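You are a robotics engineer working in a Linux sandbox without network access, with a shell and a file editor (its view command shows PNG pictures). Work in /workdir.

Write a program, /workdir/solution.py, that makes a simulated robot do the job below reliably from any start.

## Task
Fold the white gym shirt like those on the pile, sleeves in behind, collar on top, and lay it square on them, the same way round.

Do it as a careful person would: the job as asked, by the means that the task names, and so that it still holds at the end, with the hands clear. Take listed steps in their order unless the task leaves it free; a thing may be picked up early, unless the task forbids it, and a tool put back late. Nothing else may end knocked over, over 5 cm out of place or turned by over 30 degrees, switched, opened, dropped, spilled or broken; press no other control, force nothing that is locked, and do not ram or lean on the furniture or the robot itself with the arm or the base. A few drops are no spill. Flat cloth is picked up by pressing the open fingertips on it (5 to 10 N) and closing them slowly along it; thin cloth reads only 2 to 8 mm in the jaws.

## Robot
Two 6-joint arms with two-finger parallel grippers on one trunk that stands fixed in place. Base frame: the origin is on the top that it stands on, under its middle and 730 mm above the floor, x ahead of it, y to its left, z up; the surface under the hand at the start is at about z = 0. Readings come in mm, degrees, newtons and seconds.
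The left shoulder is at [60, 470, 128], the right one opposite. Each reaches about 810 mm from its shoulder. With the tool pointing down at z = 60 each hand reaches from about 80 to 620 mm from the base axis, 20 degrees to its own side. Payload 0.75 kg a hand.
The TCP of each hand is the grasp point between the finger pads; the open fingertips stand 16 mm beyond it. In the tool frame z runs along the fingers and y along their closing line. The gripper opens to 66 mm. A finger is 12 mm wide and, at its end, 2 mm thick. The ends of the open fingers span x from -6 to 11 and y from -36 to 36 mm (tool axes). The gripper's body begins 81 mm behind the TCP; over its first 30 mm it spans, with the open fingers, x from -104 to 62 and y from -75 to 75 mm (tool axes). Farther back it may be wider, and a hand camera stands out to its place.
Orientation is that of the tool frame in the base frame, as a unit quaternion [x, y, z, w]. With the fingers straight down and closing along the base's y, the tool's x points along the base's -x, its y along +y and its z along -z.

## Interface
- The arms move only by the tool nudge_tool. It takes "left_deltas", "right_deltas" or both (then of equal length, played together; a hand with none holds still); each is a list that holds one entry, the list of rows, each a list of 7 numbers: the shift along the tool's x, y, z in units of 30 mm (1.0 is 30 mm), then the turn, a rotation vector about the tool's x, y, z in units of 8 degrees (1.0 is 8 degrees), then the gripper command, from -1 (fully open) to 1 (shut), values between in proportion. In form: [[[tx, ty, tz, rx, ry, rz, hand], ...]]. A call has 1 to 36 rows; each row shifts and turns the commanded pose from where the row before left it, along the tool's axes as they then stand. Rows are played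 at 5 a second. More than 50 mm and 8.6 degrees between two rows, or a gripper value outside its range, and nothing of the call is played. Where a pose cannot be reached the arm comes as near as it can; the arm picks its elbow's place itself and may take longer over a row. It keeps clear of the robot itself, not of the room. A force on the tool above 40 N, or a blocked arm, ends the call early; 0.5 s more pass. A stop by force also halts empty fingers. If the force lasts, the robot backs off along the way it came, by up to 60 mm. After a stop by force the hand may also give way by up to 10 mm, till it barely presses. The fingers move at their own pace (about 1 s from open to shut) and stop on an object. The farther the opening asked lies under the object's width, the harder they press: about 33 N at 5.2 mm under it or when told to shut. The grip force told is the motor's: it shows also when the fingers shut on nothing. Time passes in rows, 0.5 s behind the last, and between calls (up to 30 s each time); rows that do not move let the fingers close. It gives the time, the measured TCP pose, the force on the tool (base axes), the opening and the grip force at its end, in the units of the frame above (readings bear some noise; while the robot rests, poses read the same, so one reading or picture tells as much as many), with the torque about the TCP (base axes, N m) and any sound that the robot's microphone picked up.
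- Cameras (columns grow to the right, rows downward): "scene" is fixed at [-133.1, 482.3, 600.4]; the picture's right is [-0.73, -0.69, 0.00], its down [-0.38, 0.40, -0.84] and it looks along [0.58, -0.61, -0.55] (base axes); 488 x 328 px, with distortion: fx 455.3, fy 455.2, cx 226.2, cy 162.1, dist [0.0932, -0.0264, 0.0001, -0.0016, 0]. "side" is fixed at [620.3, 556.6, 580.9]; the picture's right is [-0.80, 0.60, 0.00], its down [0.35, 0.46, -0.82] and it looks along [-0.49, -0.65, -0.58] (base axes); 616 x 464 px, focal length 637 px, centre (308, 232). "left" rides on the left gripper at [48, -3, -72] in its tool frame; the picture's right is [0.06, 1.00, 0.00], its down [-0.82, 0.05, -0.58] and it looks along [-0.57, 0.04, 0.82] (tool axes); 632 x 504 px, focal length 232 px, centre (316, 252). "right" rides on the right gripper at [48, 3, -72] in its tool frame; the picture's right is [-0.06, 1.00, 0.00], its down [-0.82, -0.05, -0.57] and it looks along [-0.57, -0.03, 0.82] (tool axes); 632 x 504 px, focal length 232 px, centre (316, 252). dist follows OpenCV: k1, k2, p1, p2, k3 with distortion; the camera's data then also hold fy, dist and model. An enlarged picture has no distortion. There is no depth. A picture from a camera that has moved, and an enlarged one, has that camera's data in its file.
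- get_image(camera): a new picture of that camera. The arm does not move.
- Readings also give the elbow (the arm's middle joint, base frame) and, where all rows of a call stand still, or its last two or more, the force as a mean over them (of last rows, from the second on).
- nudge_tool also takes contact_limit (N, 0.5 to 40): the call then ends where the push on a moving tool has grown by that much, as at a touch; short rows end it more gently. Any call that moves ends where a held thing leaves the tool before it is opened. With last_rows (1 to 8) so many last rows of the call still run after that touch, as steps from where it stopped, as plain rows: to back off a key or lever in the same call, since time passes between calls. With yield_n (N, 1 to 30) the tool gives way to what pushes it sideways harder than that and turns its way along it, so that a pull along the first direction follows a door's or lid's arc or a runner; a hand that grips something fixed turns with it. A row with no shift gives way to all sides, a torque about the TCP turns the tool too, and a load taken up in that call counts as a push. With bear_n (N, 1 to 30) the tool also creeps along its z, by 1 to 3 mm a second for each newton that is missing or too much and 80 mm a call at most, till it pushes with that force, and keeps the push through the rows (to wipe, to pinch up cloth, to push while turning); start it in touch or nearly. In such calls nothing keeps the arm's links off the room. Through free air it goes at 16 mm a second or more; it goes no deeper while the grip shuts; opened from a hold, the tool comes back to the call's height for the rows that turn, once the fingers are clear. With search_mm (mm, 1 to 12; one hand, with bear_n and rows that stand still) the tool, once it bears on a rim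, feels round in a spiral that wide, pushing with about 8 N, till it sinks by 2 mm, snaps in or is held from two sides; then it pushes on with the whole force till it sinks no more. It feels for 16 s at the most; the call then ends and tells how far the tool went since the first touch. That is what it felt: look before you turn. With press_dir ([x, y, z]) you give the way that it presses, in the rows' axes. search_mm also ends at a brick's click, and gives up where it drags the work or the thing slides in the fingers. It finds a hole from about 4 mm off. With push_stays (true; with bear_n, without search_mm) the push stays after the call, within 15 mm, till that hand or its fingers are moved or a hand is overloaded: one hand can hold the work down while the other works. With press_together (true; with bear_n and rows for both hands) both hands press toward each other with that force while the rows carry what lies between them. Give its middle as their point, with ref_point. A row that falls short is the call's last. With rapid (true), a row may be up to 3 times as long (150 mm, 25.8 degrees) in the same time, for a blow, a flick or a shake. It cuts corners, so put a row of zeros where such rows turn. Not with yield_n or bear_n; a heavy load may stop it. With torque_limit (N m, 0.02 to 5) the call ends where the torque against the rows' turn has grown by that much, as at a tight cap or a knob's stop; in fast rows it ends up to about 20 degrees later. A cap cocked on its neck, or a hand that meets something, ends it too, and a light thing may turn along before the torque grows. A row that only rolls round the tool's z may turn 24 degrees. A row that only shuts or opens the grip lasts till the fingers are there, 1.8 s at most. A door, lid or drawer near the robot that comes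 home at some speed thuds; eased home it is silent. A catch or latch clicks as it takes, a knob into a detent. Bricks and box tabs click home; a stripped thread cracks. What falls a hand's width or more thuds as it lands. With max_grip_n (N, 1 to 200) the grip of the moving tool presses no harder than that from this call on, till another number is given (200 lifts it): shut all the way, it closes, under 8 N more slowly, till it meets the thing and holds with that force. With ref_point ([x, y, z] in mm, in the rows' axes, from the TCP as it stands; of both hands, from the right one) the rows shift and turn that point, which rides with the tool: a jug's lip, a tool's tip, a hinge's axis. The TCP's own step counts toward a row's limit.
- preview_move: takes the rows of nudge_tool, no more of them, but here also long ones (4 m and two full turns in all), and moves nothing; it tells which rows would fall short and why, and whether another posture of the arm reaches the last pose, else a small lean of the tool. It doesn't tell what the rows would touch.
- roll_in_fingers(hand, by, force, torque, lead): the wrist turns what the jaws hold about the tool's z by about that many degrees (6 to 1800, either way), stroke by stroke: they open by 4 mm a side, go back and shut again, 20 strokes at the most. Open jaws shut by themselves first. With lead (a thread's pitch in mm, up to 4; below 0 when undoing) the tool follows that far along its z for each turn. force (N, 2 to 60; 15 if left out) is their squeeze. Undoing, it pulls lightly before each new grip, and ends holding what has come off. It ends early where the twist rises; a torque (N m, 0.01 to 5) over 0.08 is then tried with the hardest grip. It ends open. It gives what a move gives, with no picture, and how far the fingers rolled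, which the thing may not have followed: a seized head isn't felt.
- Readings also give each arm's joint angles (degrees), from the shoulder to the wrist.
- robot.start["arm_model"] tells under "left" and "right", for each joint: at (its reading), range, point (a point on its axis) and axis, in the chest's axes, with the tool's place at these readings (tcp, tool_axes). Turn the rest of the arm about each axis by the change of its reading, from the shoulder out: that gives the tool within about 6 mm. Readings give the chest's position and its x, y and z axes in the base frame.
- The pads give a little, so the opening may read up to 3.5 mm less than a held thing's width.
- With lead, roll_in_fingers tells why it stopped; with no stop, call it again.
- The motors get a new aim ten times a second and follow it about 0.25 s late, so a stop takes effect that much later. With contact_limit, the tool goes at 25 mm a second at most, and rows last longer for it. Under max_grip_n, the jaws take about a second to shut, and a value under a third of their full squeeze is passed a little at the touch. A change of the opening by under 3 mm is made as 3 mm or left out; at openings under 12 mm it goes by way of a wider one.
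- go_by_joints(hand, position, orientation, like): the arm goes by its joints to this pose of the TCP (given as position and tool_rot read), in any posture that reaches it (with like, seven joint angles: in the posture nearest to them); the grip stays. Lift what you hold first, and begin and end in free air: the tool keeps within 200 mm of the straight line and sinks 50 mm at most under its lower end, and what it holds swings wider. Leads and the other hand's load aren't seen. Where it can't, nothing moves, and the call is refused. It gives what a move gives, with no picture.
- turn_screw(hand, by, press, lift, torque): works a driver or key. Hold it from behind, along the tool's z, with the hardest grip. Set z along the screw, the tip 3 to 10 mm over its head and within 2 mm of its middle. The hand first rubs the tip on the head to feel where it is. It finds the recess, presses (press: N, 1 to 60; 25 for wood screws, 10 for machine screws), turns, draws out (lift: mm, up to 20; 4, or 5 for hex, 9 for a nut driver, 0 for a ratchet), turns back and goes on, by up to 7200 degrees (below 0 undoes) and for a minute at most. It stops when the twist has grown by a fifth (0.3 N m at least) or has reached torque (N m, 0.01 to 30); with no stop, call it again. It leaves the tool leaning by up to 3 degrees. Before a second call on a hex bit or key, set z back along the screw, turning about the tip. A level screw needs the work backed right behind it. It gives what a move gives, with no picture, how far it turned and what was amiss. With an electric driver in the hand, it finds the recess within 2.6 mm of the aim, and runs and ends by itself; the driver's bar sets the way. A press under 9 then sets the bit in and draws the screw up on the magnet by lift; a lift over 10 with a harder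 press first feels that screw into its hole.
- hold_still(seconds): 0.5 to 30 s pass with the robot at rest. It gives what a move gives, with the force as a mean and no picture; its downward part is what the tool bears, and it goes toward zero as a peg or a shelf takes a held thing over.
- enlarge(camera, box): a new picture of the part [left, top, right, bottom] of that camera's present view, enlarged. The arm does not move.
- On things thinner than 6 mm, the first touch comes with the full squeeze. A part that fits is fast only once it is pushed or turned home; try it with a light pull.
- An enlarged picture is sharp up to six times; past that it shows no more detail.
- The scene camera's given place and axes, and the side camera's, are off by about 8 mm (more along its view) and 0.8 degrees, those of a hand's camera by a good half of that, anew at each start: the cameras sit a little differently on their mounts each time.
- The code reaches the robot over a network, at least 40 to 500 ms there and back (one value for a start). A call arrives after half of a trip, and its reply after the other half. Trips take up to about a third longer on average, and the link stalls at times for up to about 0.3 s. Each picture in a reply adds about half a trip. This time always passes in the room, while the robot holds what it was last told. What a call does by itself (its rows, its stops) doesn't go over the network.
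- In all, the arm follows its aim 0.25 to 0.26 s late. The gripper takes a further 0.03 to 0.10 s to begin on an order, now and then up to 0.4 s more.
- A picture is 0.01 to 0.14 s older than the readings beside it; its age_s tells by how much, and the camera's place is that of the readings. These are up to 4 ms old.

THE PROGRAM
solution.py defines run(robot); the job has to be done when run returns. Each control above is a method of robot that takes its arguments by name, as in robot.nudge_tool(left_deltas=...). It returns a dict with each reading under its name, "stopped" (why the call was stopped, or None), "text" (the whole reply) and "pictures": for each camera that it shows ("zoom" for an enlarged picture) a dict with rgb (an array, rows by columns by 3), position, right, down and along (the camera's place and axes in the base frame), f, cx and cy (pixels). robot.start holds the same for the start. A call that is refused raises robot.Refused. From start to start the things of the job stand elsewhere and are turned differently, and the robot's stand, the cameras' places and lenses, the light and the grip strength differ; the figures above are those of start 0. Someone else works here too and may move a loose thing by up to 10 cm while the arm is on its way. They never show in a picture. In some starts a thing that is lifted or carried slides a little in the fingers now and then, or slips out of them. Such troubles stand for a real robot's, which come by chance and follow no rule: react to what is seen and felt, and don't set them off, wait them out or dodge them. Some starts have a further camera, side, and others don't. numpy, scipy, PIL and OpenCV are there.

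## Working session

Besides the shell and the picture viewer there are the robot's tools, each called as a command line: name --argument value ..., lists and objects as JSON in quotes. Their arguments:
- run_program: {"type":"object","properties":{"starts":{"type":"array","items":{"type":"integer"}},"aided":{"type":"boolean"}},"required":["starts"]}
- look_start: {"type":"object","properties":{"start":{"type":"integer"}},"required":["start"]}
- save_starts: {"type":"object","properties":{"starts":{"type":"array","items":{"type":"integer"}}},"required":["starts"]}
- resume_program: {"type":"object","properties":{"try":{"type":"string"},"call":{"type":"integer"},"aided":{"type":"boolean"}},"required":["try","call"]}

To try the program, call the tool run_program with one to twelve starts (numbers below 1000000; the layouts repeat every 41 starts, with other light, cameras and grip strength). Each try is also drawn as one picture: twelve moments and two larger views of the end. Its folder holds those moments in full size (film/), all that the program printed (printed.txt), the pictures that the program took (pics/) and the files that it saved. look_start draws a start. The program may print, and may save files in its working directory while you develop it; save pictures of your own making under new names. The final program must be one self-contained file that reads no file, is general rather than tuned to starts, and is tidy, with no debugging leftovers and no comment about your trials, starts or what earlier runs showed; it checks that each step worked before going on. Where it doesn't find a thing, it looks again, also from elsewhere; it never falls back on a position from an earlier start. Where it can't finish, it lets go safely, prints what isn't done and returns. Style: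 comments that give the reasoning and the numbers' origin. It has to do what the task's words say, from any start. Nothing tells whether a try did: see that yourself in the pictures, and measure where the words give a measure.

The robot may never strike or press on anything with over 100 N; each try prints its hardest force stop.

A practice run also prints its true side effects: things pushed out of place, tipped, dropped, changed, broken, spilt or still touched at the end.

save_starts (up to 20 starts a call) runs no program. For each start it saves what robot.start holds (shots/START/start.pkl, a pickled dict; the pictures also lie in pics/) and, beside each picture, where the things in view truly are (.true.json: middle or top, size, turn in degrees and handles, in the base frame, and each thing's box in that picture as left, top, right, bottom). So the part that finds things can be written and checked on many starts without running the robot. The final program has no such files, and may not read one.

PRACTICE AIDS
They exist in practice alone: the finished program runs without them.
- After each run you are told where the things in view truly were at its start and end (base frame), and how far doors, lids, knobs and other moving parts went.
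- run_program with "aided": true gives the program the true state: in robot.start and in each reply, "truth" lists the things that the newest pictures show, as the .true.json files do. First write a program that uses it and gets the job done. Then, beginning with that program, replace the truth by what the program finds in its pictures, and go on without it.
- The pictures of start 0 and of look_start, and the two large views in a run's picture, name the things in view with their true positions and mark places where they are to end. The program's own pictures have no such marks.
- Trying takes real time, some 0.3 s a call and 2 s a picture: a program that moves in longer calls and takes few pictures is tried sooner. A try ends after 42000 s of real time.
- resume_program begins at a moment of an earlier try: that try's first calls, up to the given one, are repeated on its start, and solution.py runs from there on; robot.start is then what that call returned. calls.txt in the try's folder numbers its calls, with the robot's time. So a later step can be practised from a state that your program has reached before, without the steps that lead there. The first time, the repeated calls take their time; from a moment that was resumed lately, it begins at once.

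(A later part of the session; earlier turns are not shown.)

View /workdir/v/show.png

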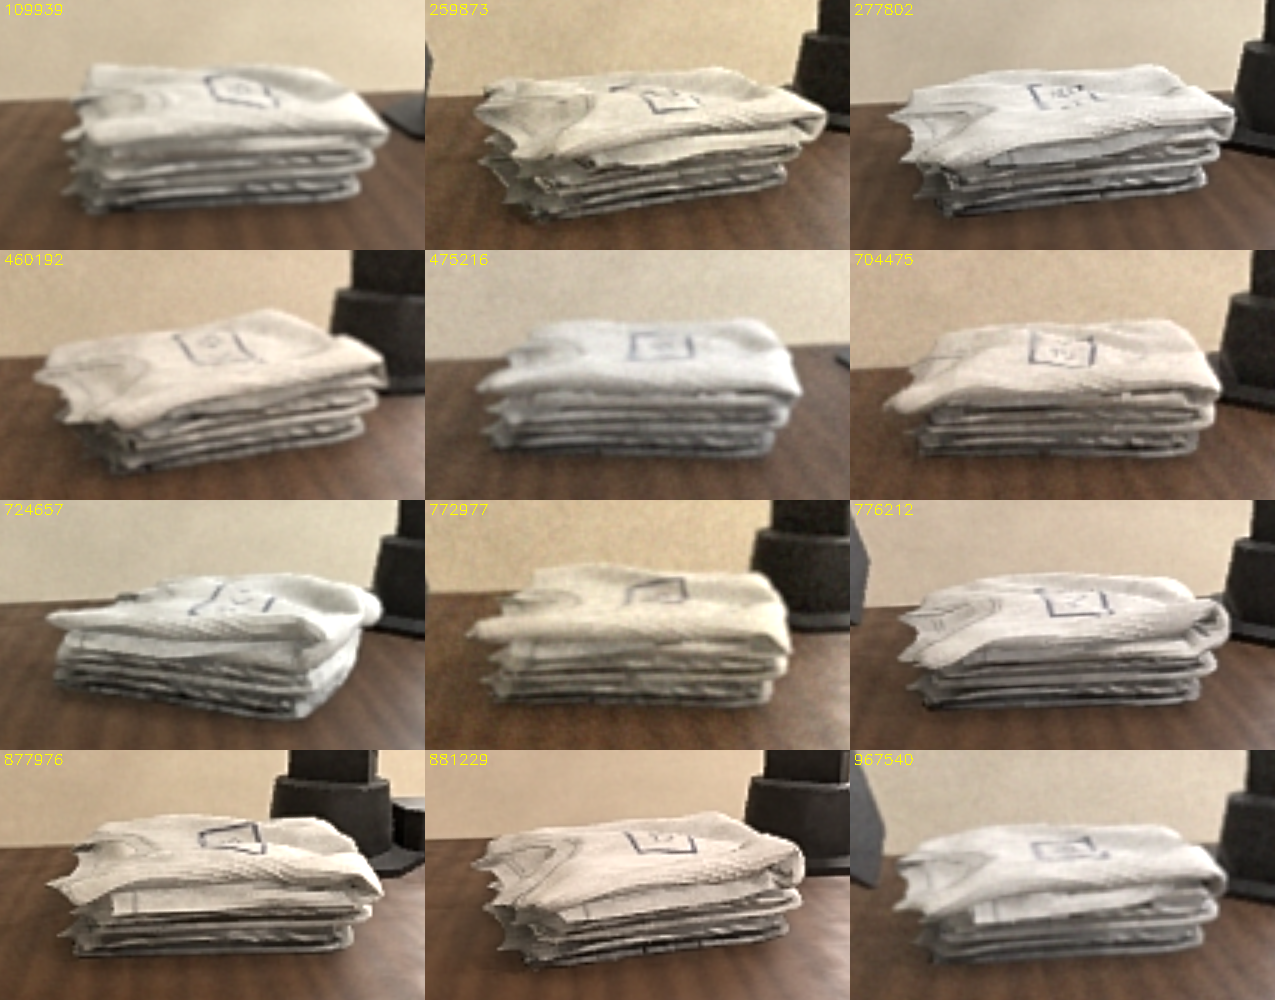

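```bash
cd /workdir && cat t15.py; sed -n 1,310p p1_core.py | grep -n "def \|class " ; grep -n "" runs/057_start776212/log.txt | sed -n '/PINCH {.right.: 3.4/,+22p' | cut -c1-200
```

```text
import re,glob,sys,collections
T=collections.defaultdict(list)
for f in sorted(glob.glob('runs/0[2-9]*_start*/log.txt')):
    run=f.split('/')[1]
    if int(run[:3])<int(sys.argv[1]): continue
    pend={}
    for l in open(f):
        m=re.match(r'fold (\w+) \[([^\]]*)\] \[([^\]]*)\] yaw (\S+) lean (\S+) roll (\S+) \+(\S+)',l)
        if m:
            a=list(map(float,m.group(2).split())); b=list(map(float,m.group(3).split()))
            kind='collar' if b[2]>20 else 'far' if a[0]>b[0] else 'near'
            pend[m.group(1)]=(kind,m.group(1),int(m.group(5)),int(m.group(4)))
        if l.startswith('PINCH'):
            w=eval(l[6:])
            for h in list(pend):
                if h in w: T[pend[h][:3]].append((w[h],run)); 
            pend={}
for k in sorted(T):
    w=[x for x,_ in T[k]]
    print(k,len(w),'mean %.1f'%(sum(w)/len(w)),'low:',[(x,r[:3]+'/'+r[9:]) for x,r in T[k] if x<2.0], 'all' if len(w)<14 else '', w if len(w)<14 else '')
35:class Trouble(Exception):
39:class Again(Exception):
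43:class Slipped(Again):
49:def rot(axis, degrees):
54:def rot_y(degrees):
59:def rot_z(degrees):
64:def turn_vector(matrix):
69:def heading(degrees):
73:def bearing(vector):
77:def wrap(degrees):
81:def at_height(xy, z):
85:def tool(yaw, lean=0.0):
92:def tipped(axes, toward, degrees):
97:def place(pose, points):
102:def unplace(pose, points):
107:def along_outline(polygon, step):
117:class Arm:
123:    def __init__(self, name, start):
145:    def read(self, reply):
150:    def angles(self, tip, axes):
161:    def links(self, q):
170:    def shifted(self, pose, change):
174:    def pose(self):
178:    def as_read(self, step):
182:    def camera(self, pose, errors=None):
189:    def slack(self, tip, axes):
199:    def spine(self, pose):
205:def between(a, b, share):
211:def effort(a, b):
216:def line(a, b, rows):
221:def rows_of(steps):
228:class Rig:
234:    def __init__(self, robot):
238:    def step(self, hand):
242:    def play(self, tracks, **options):
255:    def _call(self, told, options):
263:    def allows(self, hand, steps):
269:    def route(self, hand, start, goal, height):
273:        def raised(step):
288:    def travel(self, goals, height=TRAVEL_Z, first=None):
298:    def _travel_tracks(self, goals, height, first):
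166:PINCH {'right': 3.4, 'left': 1.3}
167:  #67 nudge_tool rows=4 {} t=93.4 (+1.6) wall=1645
168:      l tip [173.2  86.1  41.8] err [  5.7  -3.1 -11.4] rot [0.9 0.1 0.1] F [ 2.6 -4.1 -1.4] w 26.2
169:  #68 nudge_tool rows=2 {} t=94.3 (+0.9) wall=1673
170:      l tip [157.7  94.   67.8] err [2.8 0.6 1. ] rot [ 0.3 -0.   0.4] F [ 2.5 -4.8 -1.8] w 46.2
171:  #69 nudge_tool rows=3 {} t=95.5 (+1.2) wall=1704
172:      l tip [155.   73.3  26.6] err [-0.9  0.9 11.5] rot [-1.3 -0.5  0.2] F [0.2 0.7 2. ] w 46.2
173:  #70 nudge_tool rows=7 {'bear_n': 7.0} t=97.5 (+2.0) wall=1752
174:      l tip [157.   68.2   5. ] err [  1.6  -5.2 -21.5] rot [0.4 0.1 0.1] F [-0.9  3.8  1.5] w 46.2
175:  #71 nudge_tool rows=6 {'bear_n': 7.0} t=99.4 (+1.9) wall=1854
176:      l tip [178.6  60.9   2. ] err [-1.6 -7.  -1.5] rot [-1.  -0.2 -0.4] F [-1.6  6.2  7.8] w 1.8
177:PINCH {'left': 1.8}
178:  #72 nudge_tool rows=4 {} t=101.1 (+1.7) wall=1913
179:      l tip [174.9  81.6  36.7] err [ -0.6   0.2 -16.3] rot [ 1.6  0.6 -0.4] F [ 1.8 -5.6 -1.6] w 25.8
180:  #73 nudge_tool rows=2 {} t=102.1 (+1.0) wall=1941
181:      l tip [157.4  94.   66.9] err [2.5 0.6 0.3] rot [ 0.2 -0.2  0.7] F [ 1.8 -4.7 -1.5] w 51.7
182:  #74 nudge_tool rows=3 {} t=103.3 (+1.2) wall=1974
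183:      l tip [155.3  74.4  26.7] err [-0.5  2.  11.7] rot [-0.7 -0.3  0.2] F [0.4 4.4 1.3] w 51.7
184:  #75 nudge_tool rows=7 {'bear_n': 7.0} t=105.2 (+1.9) wall=2034
185:      l tip [156.7  67.5   6.3] err [  1.   -6.9 -20.3] rot [ 0.1  0.1 -0. ] F [-1.6  4.3  1.8] w 51.7
186:  #76 nudge_tool rows=6 {'bear_n': 7.0} t=107.0 (+1.8) wall=2099
187:      l tip [182.5  60.1   3.2] err [-0.4 -7.1 -1.6] rot [-1.  -0.3 -0.6] F [-1.8  4.4  7.4] w 1.9
188:PINCH {'left': 1.9}
```

```bash
cd /workdir && cat p1_core.py
```

```text
"""Fold the gym shirt like those on the pile and lay it on them.

Lengths are in mm and angles in degrees, in the base frame. A garment's own
frame has u from the middle of the hem toward the collar and v to the left of it.
"""
from contextlib import suppress
from itertools import product
from typing import NamedTuple

import cv2
import numpy as np
from scipy import ndimage
from scipy.spatial.transform import Rotation

HANDS = ("left", "right")
UP = np.array([0.0, 0.0, 1.0])

# Figures from the robot's description.
TIP = 16.0                      # the fingertips stand this far beyond the TCP
OPEN = 66.0                     # full opening of the jaws
ROW_MM, ROW_DEG = 30.0, 8.0     # units of a row
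MAX_MM, MAX_DEG = 48.0, 8.3     # just under the 50 mm and 8.6 degrees allowed per row
MAX_ROWS = 36
# Points of the gripper's body in tool axes from the fingertips: the spans that are given for its
# first 30 mm (the jaws' rail along y, a bracket either way along x), the wrist behind it,
# and the rim of the camera, 15 mm from its lens.
BODY = np.array([(x, side * y, z) for x, y in ((-104, 35), (-45, 75), (45, 75), (62, 30))
                 for side in (-1, 0, 1) for z in (-97, -127)]
                + [(x, y, -216) for x in (-45, 45) for y in (-45, 45)]
                + [(62, y, -77) for y in (-18, 18)], float)

TRAVEL_Z = 110.0                # fingertips cross the table this high, over baskets and piles


class Trouble(Exception):
    """A step did not work and cannot be put right."""


    """A step did not work, but the shirt has been found anew and the step can be begun again."""


class Slipped(Again):
    """The fingers have missed or lost the cloth, and may have shifted its edge."""


# ---------------------------------------------------------------- geometry

def rot(axis, degrees):
    """Rotation matrix about an axis."""
    return cv2.Rodrigues(np.asarray(axis, float) * np.radians(degrees))[0]


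def rot_y(degrees):
    c, s = np.cos(np.radians(degrees)), np.sin(np.radians(degrees))
    return np.array([[c, 0, s], [0, 1, 0], [-s, 0, c]])


def rot_z(degrees):
    c, s = np.cos(np.radians(degrees)), np.sin(np.radians(degrees))
    return np.array([[c, -s, 0], [s, c, 0], [0, 0, 1]])


def turn_vector(matrix):
    """Rotation vector in degrees."""
    return Rotation.from_matrix(matrix).as_rotvec(degrees=True)


def heading(degrees):
    return np.array([np.cos(np.radians(degrees)), np.sin(np.radians(degrees))])


def bearing(vector):
    return float(np.degrees(np.arctan2(vector[1], vector[0])))


def wrap(degrees):
    return (degrees + 180.0) % 360.0 - 180.0


def at_height(xy, z):
    return np.array([xy[0], xy[1], z], float)


def tool(yaw, lean=0.0):
    """Tool axes with the hand camera looking toward yaw and the fingers leaning that way.

    The jaws close across yaw, so both fingertips stand at the same height."""
    return rot_z(yaw) @ rot_y(180.0 - lean)


def tipped(axes, toward, degrees):
    """Tool axes tipped so that fingers that pointed down point toward a bearing."""
    return rot(at_height(heading(toward - 90.0), 0), degrees) @ axes


def place(pose, points):
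    """Points (u, v) of a garment lying at pose (x, y, turn), in the base frame."""
    return np.asarray(points, float) @ rot_z(pose[2])[:2, :2].T + np.asarray(pose[:2])


def unplace(pose, points):
    """Points of the base frame in the frame of a garment."""
    return (np.asarray(points, float) - np.asarray(pose[:2])) @ rot_z(pose[2])[:2, :2]


def along_outline(polygon, step):
    """Evenly spread points on a closed polygon."""
    closed = np.vstack([polygon, polygon[:1]])
    run = np.r_[0, np.cumsum(np.linalg.norm(np.diff(closed, axis=0), axis=1))]
    s = np.arange(0, run[-1], step)
    return np.c_[np.interp(s, run, closed[:, 0]), np.interp(s, run, closed[:, 1])]


# ---------------------------------------------------------------- the arms

class Arm:
    """One arm: its kinematics, its readings and their errors.

    Angles are kept as (azimuth, upper arm from upright, elbow bend, forearm roll, wrist bend,
    tool roll). A pose is (fingertip middle, tool axes)."""

    def __init__(self, name, start):
        self.name = name
        model = start["arm_model"][name]
        points = np.array(model["point"], float)
        self.shoulder = points[1] + np.array(start["chest position"])
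        self.upper = np.linalg.norm(points[3] - points[1])
        self.fore = np.linalg.norm(points[5] - points[3])
        self.hand = np.linalg.norm(np.array(model["tcp"]) - points[5]) + TIP
        # The upper arm is cranked, so its line differs from the shoulder's reading by a fixed angle.
        line = points[3] - points[1]
        crank = np.degrees(np.arcsin(np.hypot(*line[:2]) / self.upper))
        crank = crank * np.sign(line[:2] @ (points[5] - points[1])[:2]) - model["at"][1]
        ranges = np.array(model["range"], float)[[0, 1, 3, 4, 5, 6]]
        self.ranges = ranges + np.array([0, crank, -crank, 0, 0, 0])[:, None]
        self.errors = np.zeros(12)      # six joint zeros, then shift and turn of the camera's mount
        self.read(start)
        picture = start["pictures"][name]
        tip, axes = self.reading
        self.mount = (axes.T @ (picture["position"] - tip),
                      axes.T @ np.c_[picture["right"], picture["down"], picture["along"]])
        self.opening = OPEN             # what the jaws were last told

    def read(self, reply):
        axes = Rotation.from_quat(reply[self.name + "_tool_rot"]).as_matrix()
        self.reading = (np.array(reply[self.name + "_position"]) + TIP * axes[:, 2], axes)
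        self.width = reply[self.name + "_grip_width"]

    def angles(self, tip, axes):
        wrist = tip - self.hand * axes[:, 2] - self.shoulder
        a, b = self.upper, self.fore
        d = min(np.linalg.norm(wrist), a + b - 1e-6)
        slope = np.degrees(np.arctan2(np.hypot(wrist[0], wrist[1]), wrist[2]))
        upper = slope - np.degrees(np.arccos(np.clip((a * a + d * d - b * b) / (2 * a * d), -1, 1)))
        fore = slope + np.degrees(np.arccos(np.clip((b * b + d * d - a * a) / (2 * b * d), -1, 1)))
        m = (rot_z(bearing(wrist)) @ rot_y(fore)).T @ axes
        return np.array([bearing(wrist), upper, fore - upper, bearing(m[:2, 2]),
                         np.degrees(np.arccos(np.clip(m[2, 2], -1, 1))), bearing((-m[2, 0], m[2, 1]))])

    def links(self, q):
        """Elbow, wrist and pose at these angles."""
        swing = rot_z(q[0])
        fore = swing @ rot_y(q[1] + q[2])
        axes = fore @ rot_z(q[3]) @ rot_y(q[4]) @ rot_z(q[5])
        elbow = self.shoulder + self.upper * (swing @ rot_y(q[1]))[:, 2]
        wrist = elbow + self.fore * fore[:, 2]
        return elbow, wrist, (wrist + self.hand * axes[:, 2], axes)

    def shifted(self, pose, change):
        return self.links(self.angles(*pose) + change)[2]

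    @property
    def pose(self):
        """Where the fingertips truly are."""
        return self.shifted(self.reading, self.errors[:6])

    def as_read(self, step):
        """What the readings will say when the hand truly stands at a step."""
        return (*self.shifted(step[:2], -self.errors[:6]), step[2])

    def camera(self, pose, errors=None):
        """Place and axes of the hand's camera when the tool truly has this pose."""
        errors = self.errors if errors is None else errors
        tip, axes = pose
        return (tip + axes @ (self.mount[0] + errors[6:9]),
                axes @ cv2.Rodrigues(np.radians(errors[9:]))[0] @ self.mount[1])

    def slack(self, tip, axes):
        """How far, in degrees, the nearest joint is from trouble; below 0 the pose is avoided.

        An elbow within 20 degrees of straight and a wrist within 15 are trouble too: there small
        steps of the tool need large steps of the joints."""
        q = self.angles(tip, axes) - self.errors[:6]
        stretch = np.linalg.norm(tip - self.hand * axes[:, 2] - self.shoulder) - self.upper - self.fore
        return min((q - self.ranges[:, 0]).min() - 3, (self.ranges[:, 1] - q).min() - 3,
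                   q[2] - 20 - max(stretch, 0), 150 - q[2], q[4] - 15)

    def spine(self, pose):
        """Points along the forearm and the hand, for keeping the two arms apart."""
        elbow, wrist, _ = self.links(self.angles(*pose[:2]))
        return np.vstack([np.linspace(elbow, wrist, 5), np.linspace(wrist, pose[0] - 100 * pose[1][:, 2], 3)])


def between(a, b, share):
    """The step (fingertips, axes, opening) that lies a share of the way from a to b."""
    turn = cv2.Rodrigues(np.radians(turn_vector(a[1].T @ b[1])) * share)[0]
    return a[0] + (b[0] - a[0]) * share, a[1] @ turn, a[2] + (b[2] - a[2]) * share


def effort(a, b):
    """How many of the longest plain rows lie between two steps."""
    return max(np.linalg.norm(b[0] - a[0]) / MAX_MM, np.linalg.norm(turn_vector(a[1].T @ b[1])) / MAX_DEG, 1e-3)


def line(a, b, rows):
    """Evenly spaced steps from a (left out) to b."""
    return [between(a, b, k / rows) for k in range(1, rows + 1)]


def rows_of(steps):
    """The rows that lead from each step to the next, as nudge_tool takes them."""
    return [[[*map(float, a[1].T @ (b[0] - TIP * b[1][:, 2] - a[0] + TIP * a[1][:, 2]) / ROW_MM),
              *map(float, turn_vector(a[1].T @ b[1]) / ROW_DEG), float(np.clip(1 - 2 * b[2] / OPEN, -1, 1))]
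             for a, b in zip(steps, steps[1:])]]


class Rig:
    """Moves the two arms along tracks of steps (fingertips, axes, opening), in true coordinates.

    Friction stops a hand several mm short of its command. Each call counts its rows from where the
    hand is read to be, so that lag cancels in a call that goes on the way the last one ended."""

    def __init__(self, robot):
        self.robot = robot
        self.arms = {name: Arm(name, robot.start) for name in HANDS}

    def step(self, hand):
        """The step at which a hand stands."""
        return (*self.arms[hand].pose, self.arms[hand].opening)

    def play(self, tracks, **options):
        """Plays the tracks together; returns whether they ran to their end."""
        count = max(map(len, tracks.values()))
        told = {h: [(*self.arms[h].reading, self.arms[h].opening)] for h in tracks}
        for k in range(count):
            goals = {h: self.arms[h].as_read(track[min(k, len(track) - 1)]) for h, track in tracks.items()}
            rows = int(np.ceil(max(effort(told[h][-1], goals[h]) for h in tracks)))
            for h in tracks:
                told[h] += line(told[h][-1], goals[h], rows)
        count = max(map(len, told.values())) - 1
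        return all(self._call({h: steps[k:k + MAX_ROWS + 1] for h, steps in told.items()}, options)
                   for k in range(0, count, MAX_ROWS))

    def _call(self, told, options):
        reply = self.robot.nudge_tool(**{h + "_deltas": rows_of(steps) for h, steps in told.items()}, **options)
        for h, arm in self.arms.items():
            arm.read(reply)
            if h in told:
                arm.opening = told[h][-1][2]
        return not reply["stopped"] and "out of reach" not in reply["text"]

    def allows(self, hand, steps):
        """Whether a hand can go through these steps without meeting the robot's own body."""
        arm = self.arms[hand]
        rows = rows_of([(*arm.reading, arm.opening)] + [arm.as_read(step) for step in steps])
        return "fall short" not in self.robot.preview_move(**{hand + "_deltas": rows})["text"]

    def route(self, hand, start, goal, height):
        """Corners of a way to goal: up, across by the joints (which is always in reach), down."""
        arm = self.arms[hand]

        def raised(step):
            tip = at_height(step[0], max(step[0][2], height))
            while tip[2] > step[0][2] + 5 and arm.slack(tip, step[1]) < 0:
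                tip[2] -= 5
            return tip, step[1], step[2]

        a, b = raised(start), raised(goal)
        qa, qb = arm.angles(*a[:2]), arm.angles(*b[:2])
        corners = [start, a]
        for share in np.linspace(0, 1, 13)[1:]:
            tip, axes = arm.links(qa + (qb - qa) * share)[2]
            floor = a[0][2] + (b[0][2] - a[0][2]) * share
            corners.append((at_height(tip, max(tip[2], min(floor, height))), axes, goal[2]))
        return corners + [goal]

    def travel(self, goals, height=TRAVEL_Z, first=None):
        """Takes the hands to their goals through free air, after the tracks in first.

        A move that is stopped is tried again from where it ended, higher up."""
        for raised in (0, 40, 80):
            if self.play(self._travel_tracks(goals, height + raised, None if raised else first)):
                return
        if any(np.linalg.norm(self.arms[h].pose[0] - goal[0]) > 40 for h, goal in goals.items()):
            raise Trouble("an arm does not get to where it is sent")

    def _travel_tracks(self, goals, height, first):
        first = {h: (first or {}).get(h, [self.step(h)]) for h in goals}
        lead = max(map(len, first.values()))
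        routes = {h: self.route(h, first[h][-1], goal, height) for h, goal in goals.items()}
        cost = {h: np.cumsum([0, *map(effort, r, r[1:])]) for h, r in routes.items()}
        rows = int(np.ceil(1.08 * max(c[-1] for c in cost.values()))) + 1
        tracks = {}
        for h, corners in routes.items():
            marks = np.interp(np.linspace(0, cost[h][-1], rows + 1)[1:], cost[h], np.arange(len(corners)))
            index = np.minimum(marks.astype(int), len(corners) - 2)
            tracks[h] = (first[h] + first[h][-1:] * (lead - len(first[h]))
                         + [between(corners[i], corners[i + 1], m - i) for i, m in zip(index, marks)])[lead == 1:]
        return tracks
```

```bash
cd /workdir && cat > t22.py <<'E'
# press stats: descent during the last press call, force at its end, width of the pinch
import re,glob,sys,collections
import numpy as np
rows=[]
for f in sorted(glob.glob('runs/0[2-9]*_start*/log.txt')):
    run=f.split('/')[1]
    if int(run[:3])<int(sys.argv[1]): continue
    calls=[]; kind={}; att=0
    for l in open(f):
        m=re.match(r'fold (\w+) \[([^\]]*)\] \[([^\]]*)\] yaw (\S+) lean (\S+)',l)
        if m:
            a=list(map(float,m.group(2).split())); b=list(map(float,m.group(3).split()))
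            kind[m.group(1)]=('collar' if b[2]>20 else 'far' if a[0]>b[0] else 'near',int(m.group(5))); att=0
        if l.startswith('beside'): kind={'right':('end',0)}; att=0
        if re.match(r'\s+#\d+ nudge',l): calls.append({'opt':l})
        m=re.match(r'\s+([lr]) tip \[([^\]]*)\] err \[([^\]]*)\].*F \[([^\]]*)\] w (\S+)',l)
        if m: calls[-1][{'l':'left','r':'right'}[m.group(1)]]=[np.array(m.group(k).split(),float) for k in (2,3,4)]
        if l.startswith('PINCH'):
            w=eval(l[6:])
            for h in w:
                try: rows.append((kind[h],h,att,calls[-3][h][0][2]-calls[-2][h][0][2],calls[-2][h][2][2],calls[-2][h][0][2]-calls[-1][h][0][2],w[h],run))
                except KeyError: pass
            att+=1
for k in ('far','near','collar','end'):
  for h in ('left','right'):
    R=[r for r in rows if r[0][0]==k and r[1]==h]
    if not R: continue
    print(k,h,len(R))
    for lo,hi in ((-9,6),(6,10),(10,14),(14,18),(18,40)):
        S=[r for r in R if lo<=r[3]<hi]
        if S: print('   descent',lo,hi,len(S),'F %.1f'%np.mean([r[4] for r in S]),'w %.1f'%np.mean([r[6] for r in S]),'low',sum(r[6]<2 for r in S))
    for lo,hi in ((-9,3),(3,6),(6,9),(9,40)):
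        S=[r for r in R if lo<=r[4]<hi]
        if S: print('   force',lo,hi,len(S),'w %.1f'%np.mean([r[6] for r in S]),'low',sum(r[6]<2 for r in S))
for r in rows:
    if r[6]<2 or r[2]: print(r[0],r[1],r[2],'%.1f F %.1f sink %.1f'%r[3:6],r[6],r[7])
E
python3 t22.py 39
```

```text
far left 110
   descent -9 6 5 F 9.9 w 2.8 low 0
   descent 6 10 7 F 10.3 w 2.4 low 1
   descent 10 14 59 F 7.5 w 2.5 low 5
   descent 14 18 39 F 4.0 w 2.5 low 6
   force -9 3 12 w 2.1 low 3
   force 3 6 34 w 2.4 low 5
   force 6 9 49 w 2.5 low 4
   force 9 40 15 w 2.9 low 0
far right 102
   descent -9 6 7 F 9.3 w 2.6 low 2
   descent 6 10 29 F 13.2 w 3.9 low 0
   descent 10 14 46 F 10.1 w 3.5 low 1
   descent 14 18 20 F 4.9 w 3.7 low 0
   force -9 3 7 w 3.9 low 0
   force 3 6 8 w 3.5 low 0
   force 6 9 26 w 3.5 low 0
   force 9 40 61 w 3.6 low 3
near left 96
   descent 6 10 17 F 16.0 w 3.1 low 0
   descent 10 14 78 F 11.4 w 3.1 low 0
   descent 14 18 1 F 2.6 w 3.8 low 0
   force -9 3 13 w 3.2 low 0
   force 3 6 16 w 3.2 low 0
   force 6 9 9 w 3.1 low 0
   force 9 40 58 w 3.1 low 0
near right 97
   descent 6 10 7 F 21.4 w 3.7 low 0
   descent 10 14 79 F 18.7 w 3.6 low 0
   descent 14 18 10 F 12.9 w 3.6 low 0
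   descent 18 40 1 F 2.4 w 4.4 low 0
   force -9 3 2 w 3.7 low 0
   force 3 6 1 w 3.3 low 0
   force 6 9 1 w 4.7 low 0
   force 9 40 93 w 3.6 low 0
collar left 122
   descent -9 6 31 F 8.5 w 2.6 low 9
   descent 6 10 68 F 10.0 w 3.3 low 7
   descent 10 14 20 F 6.1 w 2.0 low 9
   descent 18 40 3 F 1.6 w 2.2 low 2
   force -9 3 14 w 0.5 low 13
   force 3 6 7 w 1.8 low 4
   force 6 9 20 w 2.6 low 6
   force 9 40 81 w 3.5 low 4
collar right 115
   descent -9 6 18 F 10.1 w 2.9 low 3
   descent 6 10 74 F 10.7 w 3.5 low 5
   descent 10 14 20 F 9.8 w 2.9 low 4
   descent 14 18 3 F 1.7 w 1.2 low 2
   force -9 3 6 w 1.6 low 3
   force 3 6 4 w 2.7 low 1
   force 6 9 17 w 3.2 low 1
   force 9 40 88 w 3.3 low 9
end right 98
   descent 10 14 8 F 4.8 w 3.0 low 2
   descent 14 18 72 F 3.6 w 3.7 low 0
   descent 18 40 18 F 11.5 w 3.8 low 0
   force -9 3 38 w 3.5 low 1
   force 3 6 35 w 3.6 low 1
   force 6 9 4 w 3.7 low 0
   force 9 40 21 w 3.7 low 0
('end', 0) right 1 13.2 F 3.9 sink 3.3 3.8 039_start153130
('far', 19) left 0 15.6 F 2.0 sink 1.7 0.0 039_start500501
('far', 19) left 1 14.5 F 3.0 sink 0.8 0.0 039_start500501
('far', 19) left 2 13.5 F 4.6 sink 0.8 0.0 039_start500501
('far', 19) left 0 12.4 F 3.2 sink 1.1 0.0 039_start500501
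('far', 11) right 0 10.8 F 10.8 sink -0.3 0.0 039_start500501
('far', 19) left 1 14.5 F 2.2 sink 4.3 0.0 039_start500501
('far', 11) right 1 3.7 F 11.6 sink -0.3 1.4 039_start500501
('far', 19) left 2 8.0 F 8.7 sink 0.7 0.0 039_start500501
('far', 11) right 2 0.3 F 10.8 sink -0.1 0.0 039_start500501
('collar', 27) right 0 4.2 F 6.9 sink 0.4 0.0 042_start73774
('collar', 27) right 1 13.6 F 2.7 sink 6.0 2.1 042_start73774
('far', 19) left 0 13.6 F 6.3 sink -0.4 1.9 044_start199707
('far', 19) left 1 15.0 F 5.0 sink -0.6 1.9 044_start199707
('far', 19) left 2 13.7 F 6.7 sink -0.1 2.2 044_start199707
('far', 19) left 0 12.9 F 6.3 sink -0.5 1.9 044_start53579
('far', 19) left 1 6.8 F 7.7 sink -0.5 2.2 044_start53579
('end', 0) right 1 11.5 F 2.6 sink 13.8 0.0 044_start53579
('end', 0) right 2 11.1 F 3.0 sink 7.7 0.0 044_start53579
('end', 0) right 3 11.0 F 2.7 sink 8.1 4.3 044_start53579
('collar', 20) right 0 6.3 F 9.3 sink -0.4 1.8 044_start775007
('collar', 20) right 1 9.5 F 10.8 sink -1.0 4.8 044_start775007
('end', 0) right 1 12.4 F 7.4 sink 10.9 3.5 046_start335595
('end', 0) right 2 14.5 F 3.0 sink 4.4 3.5 046_start335595
('collar', 28) right 0 4.4 F 10.1 sink 0.9 0.0 046_start482713
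('collar', 28) right 1 6.2 F 9.3 sink 1.5 0.0 046_start482713
('collar', 28) right 2 13.0 F 2.3 sink 6.4 0.0 046_start482713
('collar', 28) right 0 3.4 F 5.7 sink 1.4 0.0 046_start482713
('collar', 28) left 0 4.7 F 6.7 sink -0.2 1.9 046_start482713
('collar', 28) right 1 6.9 F 10.1 sink 0.9 0.0 046_start482713
('collar', 28) left 1 2.3 F 6.0 sink 0.4 3.6 046_start482713
('collar', 28) right 2 6.3 F 9.5 sink 1.3 0.0 046_start482713
('end', 0) right 1 12.4 F 5.6 sink 1.0 4.2 046_start713140
('far', 19) left 0 15.5 F 2.2 sink 2.2 1.3 047_start349936
('far', 19) left 1 17.4 F 1.3 sink 1.2 2.0 047_start349936
('collar', 35) left 0 4.4 F 4.9 sink 0.8 0.0 054_start188796
('collar', 35) left 1 5.4 F 3.5 sink -0.9 0.0 054_start188796
('collar', 35) left 2 6.8 F 1.6 sink 4.0 0.0 054_start188796
('collar', 35) left 0 3.8 F 8.9 sink 0.7 0.0 054_start188796
('collar', 35) left 1 4.9 F 4.6 sink -0.8 3.7 054_start188796
('collar', 28) left 0 4.8 F 8.1 sink 1.1 0.0 054_start593820
('collar', 28) left 1 11.6 F 1.4 sink 3.4 0.0 054_start593820
('collar', 28) left 2 11.4 F 2.1 sink 4.6 0.0 054_start593820
('collar', 28) left 0 6.8 F 13.9 sink 1.0 0.0 054_start593820
('collar', 28) left 1 11.6 F 1.8 sink 3.1 0.0 054_start593820
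('collar', 28) left 2 11.4 F 2.1 sink 1.3 0.0 054_start593820
('collar', 28) left 0 6.3 F 9.2 sink 1.0 0.0 054_start593820
('collar', 28) left 1 11.7 F 1.8 sink 4.2 0.0 054_start593820
('collar', 28) left 2 11.1 F 2.2 sink 2.8 0.0 054_start593820
('collar', 20) right 0 13.0 F 9.5 sink -1.0 0.4 054_start593820
('collar', 28) left 0 6.8 F 11.0 sink -0.5 0.0 054_start593820
('collar', 20) right 1 16.2 F 2.0 sink 5.9 1.6 054_start593820
('collar', 28) left 1 11.2 F 1.2 sink 3.7 0.0 054_start593820
('collar', 20) right 2 9.0 F 13.5 sink -0.5 4.7 054_start593820
('collar', 28) left 2 0.9 F 0.7 sink 0.1 0.0 054_start593820
('collar', 20) right 0 11.5 F 13.3 sink -0.4 0.0 054_start593820
('collar', 28) left 0 3.8 F 5.3 sink 1.3 0.0 054_start593820
('collar', 20) right 1 15.6 F 0.9 sink 5.5 0.0 054_start593820
('collar', 28) left 1 11.1 F 1.7 sink 1.1 0.0 054_start593820
('collar', 20) right 2 7.5 F 13.4 sink -0.6 6.2 054_start593820
('collar', 28) left 2 2.6 F 10.3 sink -1.1 0.0 054_start593820
('collar', 20) right 0 6.9 F 10.3 sink -0.8 1.7 054_start751172
('collar', 20) right 1 8.9 F 11.1 sink -1.4 3.8 054_start751172
('collar', 11) right 0 11.7 F 11.0 sink -0.8 1.4 056_start188796
('collar', 28) left 0 6.5 F 6.0 sink 0.8 0.3 056_start188796
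('collar', 11) right 1 11.5 F 11.3 sink -1.0 4.8 056_start188796
('collar', 28) left 1 1.0 F 6.8 sink 1.2 0.0 056_start188796
('collar', 28) left 2 12.8 F 2.8 sink 1.8 0.0 056_start188796
('far', 19) left 0 10.4 F 7.7 sink -0.6 1.8 057_start109939
('far', 19) left 1 4.4 F 8.3 sink -0.3 2.8 057_start109939
('far', 19) left 0 16.3 F 3.1 sink -0.4 1.6 057_start704475
('far', 19) left 1 10.3 F 6.8 sink -0.7 2.0 057_start704475
('collar', 20) left 0 9.6 F 6.9 sink 0.8 0.0 057_start724657
('collar', 20) left 1 22.8 F 1.4 sink 2.3 2.9 057_start724657
('collar', 20) left 0 7.6 F 4.4 sink 0.6 1.3 057_start776212
('collar', 20) left 1 21.6 F 1.5 sink 3.0 1.8 057_start776212
('collar', 20) left 2 20.4 F 1.8 sink 3.1 1.9 057_start776212
```

```bash
cd /workdir && python3 t21.py 042 044 046 047 054 056 | sort -k5 -n | awk '{print $1,$3,$5,$7}' | head -24; echo; python3 t21.py 042 044 046 047 054 056 | sort -k3 -n | awk '{print $1,$3,$5,$7}' | head -12; cat p2_vision.py
```

```text
046_start153130 0.00 0.00 0.73
046_start485770 0.00 0.00 0.72
054_start779808 0.42 0.36 0.61
044_start53579 0.55 0.43 0.70
044_start112366 0.61 0.54 0.73
042_start73774 0.62 0.55 0.72
046_start626596 0.80 0.57 0.71
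056_start88074 0.78 0.57 0.42
042_start335362 0.79 0.59 0.76
046_start505439 0.69 0.59 0.68
047_start692555 0.61 0.59 0.72
047_start349936 0.81 0.61 0.67
047_start613582 0.75 0.61 0.65
046_start335595 0.71 0.63 0.70
056_start779808 0.76 0.63 0.64
042_start43057 0.77 0.64 0.71
042_start634292 0.65 0.64 0.70
047_start476792 0.81 0.64 0.56
054_start603935 0.74 0.64 0.72
056_start404376 0.80 0.64 0.75
042_start156187 0.75 0.65 0.75
042_start503581 0.81 0.65 0.57
054_start188796 0.74 0.65 0.67
056_start188796 0.80 0.65 0.59

046_start153130 0.00 0.00 0.73
046_start485770 0.00 0.00 0.72
054_start779808 0.42 0.36 0.61
044_start53579 0.55 0.43 0.70
044_start112366 0.61 0.54 0.73
047_start692555 0.61 0.59 0.72
042_start73774 0.62 0.55 0.72
042_start214815 0.64 0.69 0.61
042_start634292 0.65 0.64 0.70
044_start629648 0.65 0.72 0.64
044_start4709 0.69 0.70 0.57
046_start505439 0.69 0.59 0.68

# ---------------------------------------------------------------- pictures

# The plan view covers all that the arms can reach: x0, y0, cell size, cells along x and y.
PLAN_X, PLAN_Y, CELL, PLAN_SHAPE = -60.0, -720.0, 4.0, (225, 360)
PLAN_POINTS = np.stack(np.meshgrid(PLAN_X + CELL * np.arange(PLAN_SHAPE[0]),
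                                   PLAN_Y + CELL * np.arange(PLAN_SHAPE[1]), indexing="ij"), -1)
CLOTH_Z = 2.0       # half the thickness of a shirt lying flat


def cell_of(points):
    index = np.round((np.asarray(points)[..., :2] - (PLAN_X, PLAN_Y)) / CELL).astype(int)
    return np.clip(index[..., 0], 0, PLAN_SHAPE[0] - 1), np.clip(index[..., 1], 0, PLAN_SHAPE[1] - 1)


def plan_mask(polygon):
    mask = np.zeros(PLAN_SHAPE, np.uint8)
    corners = (polygon - (PLAN_X, PLAN_Y))[:, ::-1] / CELL
    return cv2.fillPoly(mask, [np.round(corners * 16).astype(np.int32)], 1, shift=4) > 0


class View:
    """A hand camera's picture, sorted into white cloth, brown table top and the rest."""

    def __init__(self, picture, arm):
        self.arm = arm
        self.f, self.centre = picture["f"], np.array([picture["cx"], picture["cy"]])
        axes = np.c_[picture["right"], picture["down"], picture["along"]] @ arm.mount[1].T
        axes = Rotation.from_matrix(axes).as_matrix()
        self.angles = arm.angles(picture["position"] - axes @ arm.mount[0], axes)
        self._sort(picture["rgb"].astype(np.float32))

    def camera(self, errors=None):
        errors = self.arm.errors if errors is None else errors
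        return self.arm.camera(self.arm.links(self.angles + errors[:6])[2], errors)

    def pixels(self, points):
        """Columns and rows of base frame points; far off the picture for those behind it."""
        position, axes = self.camera()
        local = (points - position) @ axes
        return np.where(local[..., 2:] > 1, self.f * local[..., :2] / np.maximum(local[..., 2:], 1)
                        + self.centre - 0.5, -1e4).astype(np.float32)

    def sample(self, image, points):
        where = self.pixels(points)
        return cv2.remap(image.astype(np.float32), where[..., 0], where[..., 1], cv2.INTER_LINEAR)

    def plan(self, image, z):
        """An image of this view as it falls on the level z."""
        return self.sample(image, np.dstack([PLAN_POINTS, np.full(PLAN_SHAPE, z)]))

    def shows(self, points, z):
        """Which points on the level z are in the picture, not hidden and near enough to be sharp."""
        points = np.c_[points, np.full(len(points), z)]
        near = np.linalg.norm(points - self.camera()[0], axis=1) < 2.5 * self.f
        return near & (self.sample(self.clear, points[None])[0] > 0.9)

    def _sort(self, rgb):
        # Exposure and colour cast differ, so all is judged against the cloth's own white: the
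        # brightest part of what lies well within the arms' reach, which leaves out walls and floor.
        smooth = cv2.GaussianBlur(rgb, (0, 0), 1.0) + 3.0
        reach = at_height((0, 0), 0) + np.dstack([PLAN_POINTS[35:165:2, 65:295:2], np.zeros((65, 115))])
        seen = self.sample(smooth, reach).reshape(-1, 3)
        seen = seen[seen[:, 0] > 0]
        if len(seen) < 50:
            seen = smooth.reshape(-1, 3)
        least = seen.min(1)
        white = np.median(seen[least >= 0.8 * np.percentile(least, 99)], axis=0)
        self.light = smooth[..., 2] / white[2]
        warmth = smooth[..., 0] / white[0] / self.light
        # Against that white the wood has 1.5 to 2 times as much red as blue, the black robot and
        # shaded cloth about as much; the robot stays under a third of the brightness.
        self.cloth = (self.light > 0.45) & (warmth > 0.8) & (warmth < 1.2)
        self.table = ndimage.binary_opening((warmth > 1.27) & (self.light < 0.5)
                                            & (smooth[..., 0] > 0.13 * white[0]), np.ones((3, 3)))
        self.clear = ndimage.binary_erosion(ndimage.binary_closing(self.cloth | self.table, iterations=3),
                                            iterations=7)
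        # Glare turns the wood grey or white but never blue or green: that is some other thing.
        green = smooth[..., 1] / white[1] / (self.light * (1 + warmth) / 2)
        self.thing = ndimage.binary_opening(((warmth < 0.75) | (np.abs(green - 1) > 0.3))
                                            & (smooth / white > 0.2).any(2), np.ones((3, 3)))
        self._trace(cv2.GaussianBlur(rgb[..., 2], (0, 0), 0.7))

    def _trace(self, blue):
        """Finds, to a part of a pixel, the edges where cloth ends on bare table."""
        mask = self.cloth.astype(np.uint8)
        outlines = cv2.findContours(mask, cv2.RETR_EXTERNAL, cv2.CHAIN_APPROX_NONE)[0]
        points = np.vstack([np.zeros((0, 2), int)] + [c[::3, 0] for c in outlines if len(c) > 40])
        slope = np.gradient(cv2.GaussianBlur(mask.astype(np.float32), (0, 0), 2.0))
        out = -np.c_[slope[1][points[:, 1], points[:, 0]], slope[0][points[:, 1], points[:, 0]]]
        out /= np.linalg.norm(out, axis=1, keepdims=True) + 1e-9

        def across(image, offsets):
            where = points[:, None] + offsets[None, :, None] * out[:, None]
            return ndimage.map_coordinates(image, [where[..., 1], where[..., 0]], order=1)

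        offsets = np.arange(-3.0, 4.1, 0.5)
        profile = across(blue, offsets)
        low, high = profile[:, -3:].mean(1, keepdims=True), profile[:, :3].mean(1, keepdims=True)
        edge = offsets[0] - 0.25 + 0.5 * np.clip((profile - low) / np.maximum(high - low, 1), 0, 1).sum(1)
        good = (across(self.table.astype(np.float32), np.array([4.0, 6.0])).min(1) > 0.5) & (high > 1.5 * low)[:, 0]
        pixels = (points + edge[:, None] * out)[good] + 0.5
        self.rays = np.c_[(pixels - self.centre) / self.f, np.ones(len(pixels))]
        self.outward = np.c_[out[good] / self.f, np.zeros(len(pixels))]

    def edge_points(self, z, errors=None, rays=None):
        """The edges as they fall on the level z, and the mm that a pixel spans there."""
        position, axes = self.camera(errors)
        way = (self.rays if rays is None else rays) @ axes.T
        depth = (z - position[2]) / np.minimum(way[:, 2], -0.05)
        return position[:2] + way[:, :2] * depth[:, None], depth * np.linalg.norm(way, axis=1) / self.f


def votes(views, z):
    """Per cell of the plan, how many views show cloth and how many bare table on the level z."""
    return (sum(view.plan(view.cloth, z) for view in views), sum(view.plan(view.table, z) for view in views))


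def search(views, polygon, z, turns, near=None, radius=0.0, without=None):
    """The pose at which an outline best covers cloth with bare table round it, and that share."""
    cloth, table = votes(views, z)
    evidence = ((cloth - table) / np.maximum(cloth + table, 1)).astype(np.float32)
    if without is not None:
        evidence[without] = 0
    evidence = cv2.resize(evidence, None, fx=0.5, fy=0.5, interpolation=cv2.INTER_AREA)
    middle = (polygon.min(0) + polygon.max(0)) / 2
    half = int(np.linalg.norm(polygon - middle, axis=1).max() / (2 * CELL)) + 5
    padded = cv2.copyMakeBorder(evidence, half, half, half, half, cv2.BORDER_CONSTANT)
    where = PLAN_POINTS[:2 * evidence.shape[0]:2, :2 * evidence.shape[1]:2] + CELL / 2
    best = (-np.inf, None)
    for turn in turns:
        inside = np.zeros((2 * half + 1,) * 2, np.uint8)
        corners = place((0, 0, turn), polygon - middle)[:, ::-1] / (2 * CELL) + half
        cv2.fillPoly(inside, [np.round(corners).astype(np.int32)], 1)
        pattern = 2.0 * inside - cv2.dilate(inside, np.ones((9, 9), np.uint8))
        score = cv2.matchTemplate(padded, pattern.astype(np.float32), cv2.TM_CCORR) / np.abs(pattern).sum()
        if near is not None:
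            score[np.linalg.norm(where - near, axis=2) > radius] = -np.inf
        peak = np.unravel_index(score.argmax(), score.shape)
        if score[peak] > best[0]:
            best = (float(score[peak]), np.array([*place((*where[peak], turn), -middle), turn]))
    return best[1], best[0]


def fit_outline(views, outline, guess, spread, z, gates, bulge=0.0, about=None, calibrate=False):
    """Least squares of the edges in the views against outline(values), a polygon on the level z.

    The values are held to their guess by spread; bulge is the radius of the edges' rounding. With
    about (a point and a radius), only the edges there count. With calibrate, the errors of the arms are found
    too. Returns the values and the share of the outline in view that edges bear out."""
    arms = list(dict.fromkeys(view.arm for view in views)) if calibrate else []
    size = len(guess)
    x = np.concatenate([guess] + [arm.errors for arm in arms]).astype(float)
    centre = np.r_[guess, np.zeros(12 * len(arms))]
    spread = np.concatenate([spread] + [ARM_SPREAD] * len(arms))

    def errors(x, view):
        return x[size + 12 * arms.index(view.arm):][:12] if arms else None

    def counted(points):
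        return True if about is None else np.linalg.norm(points - about[0], axis=1) < about[1]

    def sides(x):
        corners = outline(x[:size])
        run = np.roll(corners, -1, axis=0) - corners
        length = np.maximum(np.linalg.norm(run, axis=1), 1e-6)
        area = np.sum(corners[:, 0] * run[:, 1] - corners[:, 1] * run[:, 0])
        return corners, run, length, np.sign(area) * run[:, ::-1] * (1, -1) / length[:, None]

    for gate in gates:
        corners, run, length, normal = sides(x)
        matched = []
        for view in views:
            points, scale = view.edge_points(z, errors(x, view))
            out = view.edge_points(z, errors(x, view), view.rays + view.outward)[0] - points
            off = points[:, None] - corners
            off -= np.clip((off * run).sum(2) / length ** 2, 0, 1)[..., None] * run
            # An edge only matches a side that faces the same way.
            distance = np.linalg.norm(off, axis=2) + 1e3 * ((out @ normal.T <= 0) | (length < 1))
            keep = (distance.min(1) < 2 * gate) & (scale < 6) & counted(points)
            side = distance.argmin(1)[keep]
            # A slanting line of sight grazes a rounded edge and meets its middle level farther out.
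            position = view.camera(errors(x, view))[0]
            slant = ((points[keep] - position[:2]) * normal[side]).sum(1) / (position[2] - z)
            matched.append((view, view.rays[keep], side, scale[keep], bulge * (np.hypot(1, slant) - 1)))
        side, scale, graze = (np.concatenate([m[k] for m in matched]) for k in (2, 3, 4))

        def edges(x):
            return np.vstack([view.edge_points(z, errors(x, view), rays)[0] for view, rays, *_ in matched])

        def misfit(x, points):
            corners, _, _, normal = sides(x)
            return ((points - corners[side]) * normal[side]).sum(1) - graze

        points = edges(x)
        miss = misfit(x, points)
        slope = np.column_stack([(misfit(x + d, points if k < size else edges(x + d)) - miss) / 0.01
                                 for k, d in enumerate(0.01 * np.eye(len(x)))])
        # Neighbouring edge points share their errors, so each counts as good to 2 px and 2 mm only.
        weight = np.clip(1 - (miss / (2 * gate)) ** 2, 0, 1) ** 2 / (4 * scale ** 2 + 4)
        x = x - np.linalg.solve(slope.T @ (weight[:, None] * slope) + np.diag(spread ** -2.0),
                                slope.T @ (weight * miss) + (x - centre) / spread ** 2)
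    for k, arm in enumerate(arms):
        arm.errors = x[size + 12 * k:][:12]
    points = edges(x)
    rim = along_outline(outline(x[:size]), 10.0)
    shown = (sum(view.shows(rim, z) for view in views) > 0) & counted(rim)
    if not len(points) or shown.sum() < 5:
        return x[:size], 0.0
    return x[:size], float(np.mean(np.linalg.norm(rim[shown, None] - points, axis=2).min(1) < 1.5 * gates[-1]))


# How far the joints' zeros (degrees) and the camera's mount (mm, degrees) may be off: the wrist
# carries the 2 to 6 degrees that the robot's description gives, the large joints its few mm.
ARM_SPREAD = np.array([0.9, 0.5, 0.5, 2.2, 1.6, 1.9, 4.0, 4.0, 4.0, 0.4, 0.4, 0.4])

# The left half of a child's T-shirt, as a first guess that the pictures correct.
HEM, ARMPIT, CUFF_LOW, CUFF_HIGH, SHOULDER, NECK, COLLAR_TIP, NAPE_SIDE, NAPE = range(9)
T_SHIRT = np.array([(0, 166), (262, 166), (247, 204), (341, 263), (400, 162),
                    (438, 68), (451, 53), (438, 29), (435, 0)], float)


def mirrored(half):
    return np.vstack([half, half[-2::-1] * (1, -1)])


def survey_shirt(views):
    """Finds the open shirt's pose and outline, and the errors of both arms along with them."""
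    pose, cover = search(views, mirrored(T_SHIRT), CLOTH_Z, np.arange(-180, 180, 8))
    if cover < 0.3:
        return None
    # First the shirt keeps its shape while the cameras come into line; then its corners go free,
    # but for the hem's u and the nape's v, which define its frame.
    pose, _ = fit_outline(views, lambda p: place(p, mirrored(T_SHIRT)), pose, np.array([200.0, 200, 60]),
                          CLOTH_Z, (45, 35, 25, 15, 8), calibrate=True)
    spread = np.full(T_SHIRT.size, 6.0)
    spread[[0, -1]] = 1e-3
    values, borne = fit_outline(views, lambda p: place(p[:3], mirrored(p[3:].reshape(-1, 2))),
                                np.r_[pose, T_SHIRT.ravel()], np.r_[200, 200, 60, spread],
                                CLOTH_Z, (8, 5, 4, 3), calibrate=True)
    return (values[:3], values[3:].reshape(-1, 2)) if borne > 0.6 else None


def folded_outline(half, sides=(None, None), end=(0.0, 0.0)):
    """What is left of the shirt's outline after folding.

    sides holds, for its left and right, None or the fold's distances from the middle at hem and
    shoulder; end holds the u at which each side begins."""
    parts = []
    for side, first in zip(sides, end):
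        if side is None:
            parts.append(half)
            continue
        last = np.interp(side[1], half[[NECK, SHOULDER], 1], half[[NECK, SHOULDER], 0])
        parts.append(np.vstack([(first, np.interp(first, (0, last), side)), (last, side[1]), half[NECK:]]))
    return np.vstack([parts[0], parts[1][-2::-1] * (1, -1)])


def pile_outline(half, length, width):
    """A shirt folded to this size, about its middle."""
    top = half[COLLAR_TIP, 0]
    return folded_outline(half, [(width / 2,) * 2] * 2, (top - length,) * 2) - (top - length / 2, 0)


PILE_TOP = 42.0         # two folded shirts of eight to twelve layers each
PILE_RIM = 34.0         # the rounded rim of the upper one, which makes the pile's outline


def find_pile(views, half, near, radius, size=None, without=None):
    """The pose (middle, turn toward the collar) and the size of the pile's top shirt, or None."""
    # Unless it is known, a shirt folded in half and to a little over half its width is looked for.
    guess = (half[COLLAR_TIP, 0] / 2, 1.1 * half[HEM, 1]) if size is None else size
    pose, cover = search(views, pile_outline(half, *guess), PILE_RIM, np.arange(0, 180, 6), near, radius, without)
    if cover < 0.3:
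        return None
    # The neck's ribbing and opening make the collar's end the darker one.
    patch = np.stack(np.meshgrid(np.linspace(0.25, 0.37, 6) * guess[0], np.linspace(-30, 30, 12)), -1)
    darker = 0.0
    for view in views:
        ends = [np.dstack([place(pose, way * patch), np.full(patch.shape[:2], PILE_TOP)]) for way in (1, -1)]
        if min(view.sample(view.cloth, end).mean() for end in ends) > 0.7:
            darker += view.sample(view.light, ends[1]).mean() - view.sample(view.light, ends[0]).mean()
    pose[2] = wrap(pose[2] + (0 if darker > 0 else 180))
    give = 10.0 if size is None else 0.1
    values, borne = fit_outline(views, lambda p: place(p, pile_outline(half, *p[3:])), np.r_[pose, guess],
                                np.array([50, 50, 20, give, give]), PILE_RIM, (16, 10, 6, 5))
    return (values[:3], values[3:]) if borne > 0.4 else None


def top_shift(view_before, pose_before, view, pose, free_to):
    """How far the pile lies short of pose, toward its folded end, by the print and the edges on its top.

    The brightness along it, up to u = free_to, is compared with that in an earlier view."""
    u, shifts = np.arange(-190.0, 100.0), np.arange(-6, 70)
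    strip = np.stack(np.meshgrid(u, np.arange(-40, 11, 2.0)), -1)     # the part that no finger hides
    lights = [w.sample(w.light, np.dstack([place(p, strip), np.full(strip.shape[:2], PILE_TOP)]))
              for w, p in ((view_before, pose_before), (view, pose))]
    seen = ndimage.binary_erosion((lights[1].min(0) > 0) & (u < free_to), iterations=6)
    before, now = (ndimage.gaussian_filter1d(light.mean(0), 2.5, order=1) for light in lights)
    moved = np.array([np.roll(before, -shift)[seen] for shift in shifts])
    match = moved @ now[seen] / (np.linalg.norm(moved, axis=1) * np.linalg.norm(now[seen]) + 1e-9)
    return float(shifts[match.argmax()]) if match.max() > 0.7 else 0.0


class Table:
    """Where the table's top is free, and how high all else has to be passed."""

    # The post at the origin and the arms' feet, with their radii as the pictures show them.
    POST, FOOT = 55.0, 110.0
    THING = 80.0        # pictures from above give no heights: other things count as high as a basket
    TALL = 600.0        # the post, and the wall that the table's far edge stands against
    DROP = 1.0          # past its other edges a hand may go, but no cloth

    def __init__(self, views, shoulders):
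        wood = votes(views, 0.0)[1] > 0.5
        labels, count = ndimage.label(ndimage.binary_opening(wood, np.ones((5, 5))))
        largest = labels == 1 + np.argmax(np.bincount(labels.ravel(), minlength=count + 2)[1:])
        corners = np.vstack([PLAN_POINTS[largest]] + [(PLAN_X, s[1]) for s in shoulders])
        self.top = plan_mask(cv2.convexHull(corners.astype(np.float32))[:, 0])
        self.fixed = np.where(self.top, 0.0, self.DROP)
        self.far = corners[:, 0].max()
        self.fixed[~self.top & (PLAN_POINTS[..., 0] > self.far - 60)] = self.TALL
        self.fixed[ndimage.binary_opening((sum(view.plan(view.thing, 0.0) for view in views) > 0.5) & ~wood,
                                          np.ones((3, 3)))] = self.THING
        self.fixed[np.linalg.norm(PLAN_POINTS, axis=2) < self.POST] = self.TALL
        for shoulder in shoulders:
            self.fixed[np.linalg.norm(PLAN_POINTS - shoulder[:2], axis=2) < self.FOOT] = self.THING
        self.set_pile(None)

    def set_pile(self, polygon):
        self.height = self.fixed if polygon is None else np.where(plan_mask(polygon), PILE_TOP, self.fixed)
        free = self.height == 0
        self.distance = CELL * (ndimage.distance_transform_edt(free) - ndimage.distance_transform_edt(~free))
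        self.height = ndimage.maximum_filter(self.height, 7)

    def room(self, points):
        """Distance to the nearest obstacle; below 0 inside one."""
        return self.distance[cell_of(points)]

    def headroom(self, tip, axes):
        """How far the gripper's body stays over the table and what stands on it."""
        body = tip + BODY @ axes.T
        return (body[:, 2] - self.height[cell_of(body)]).min()
```

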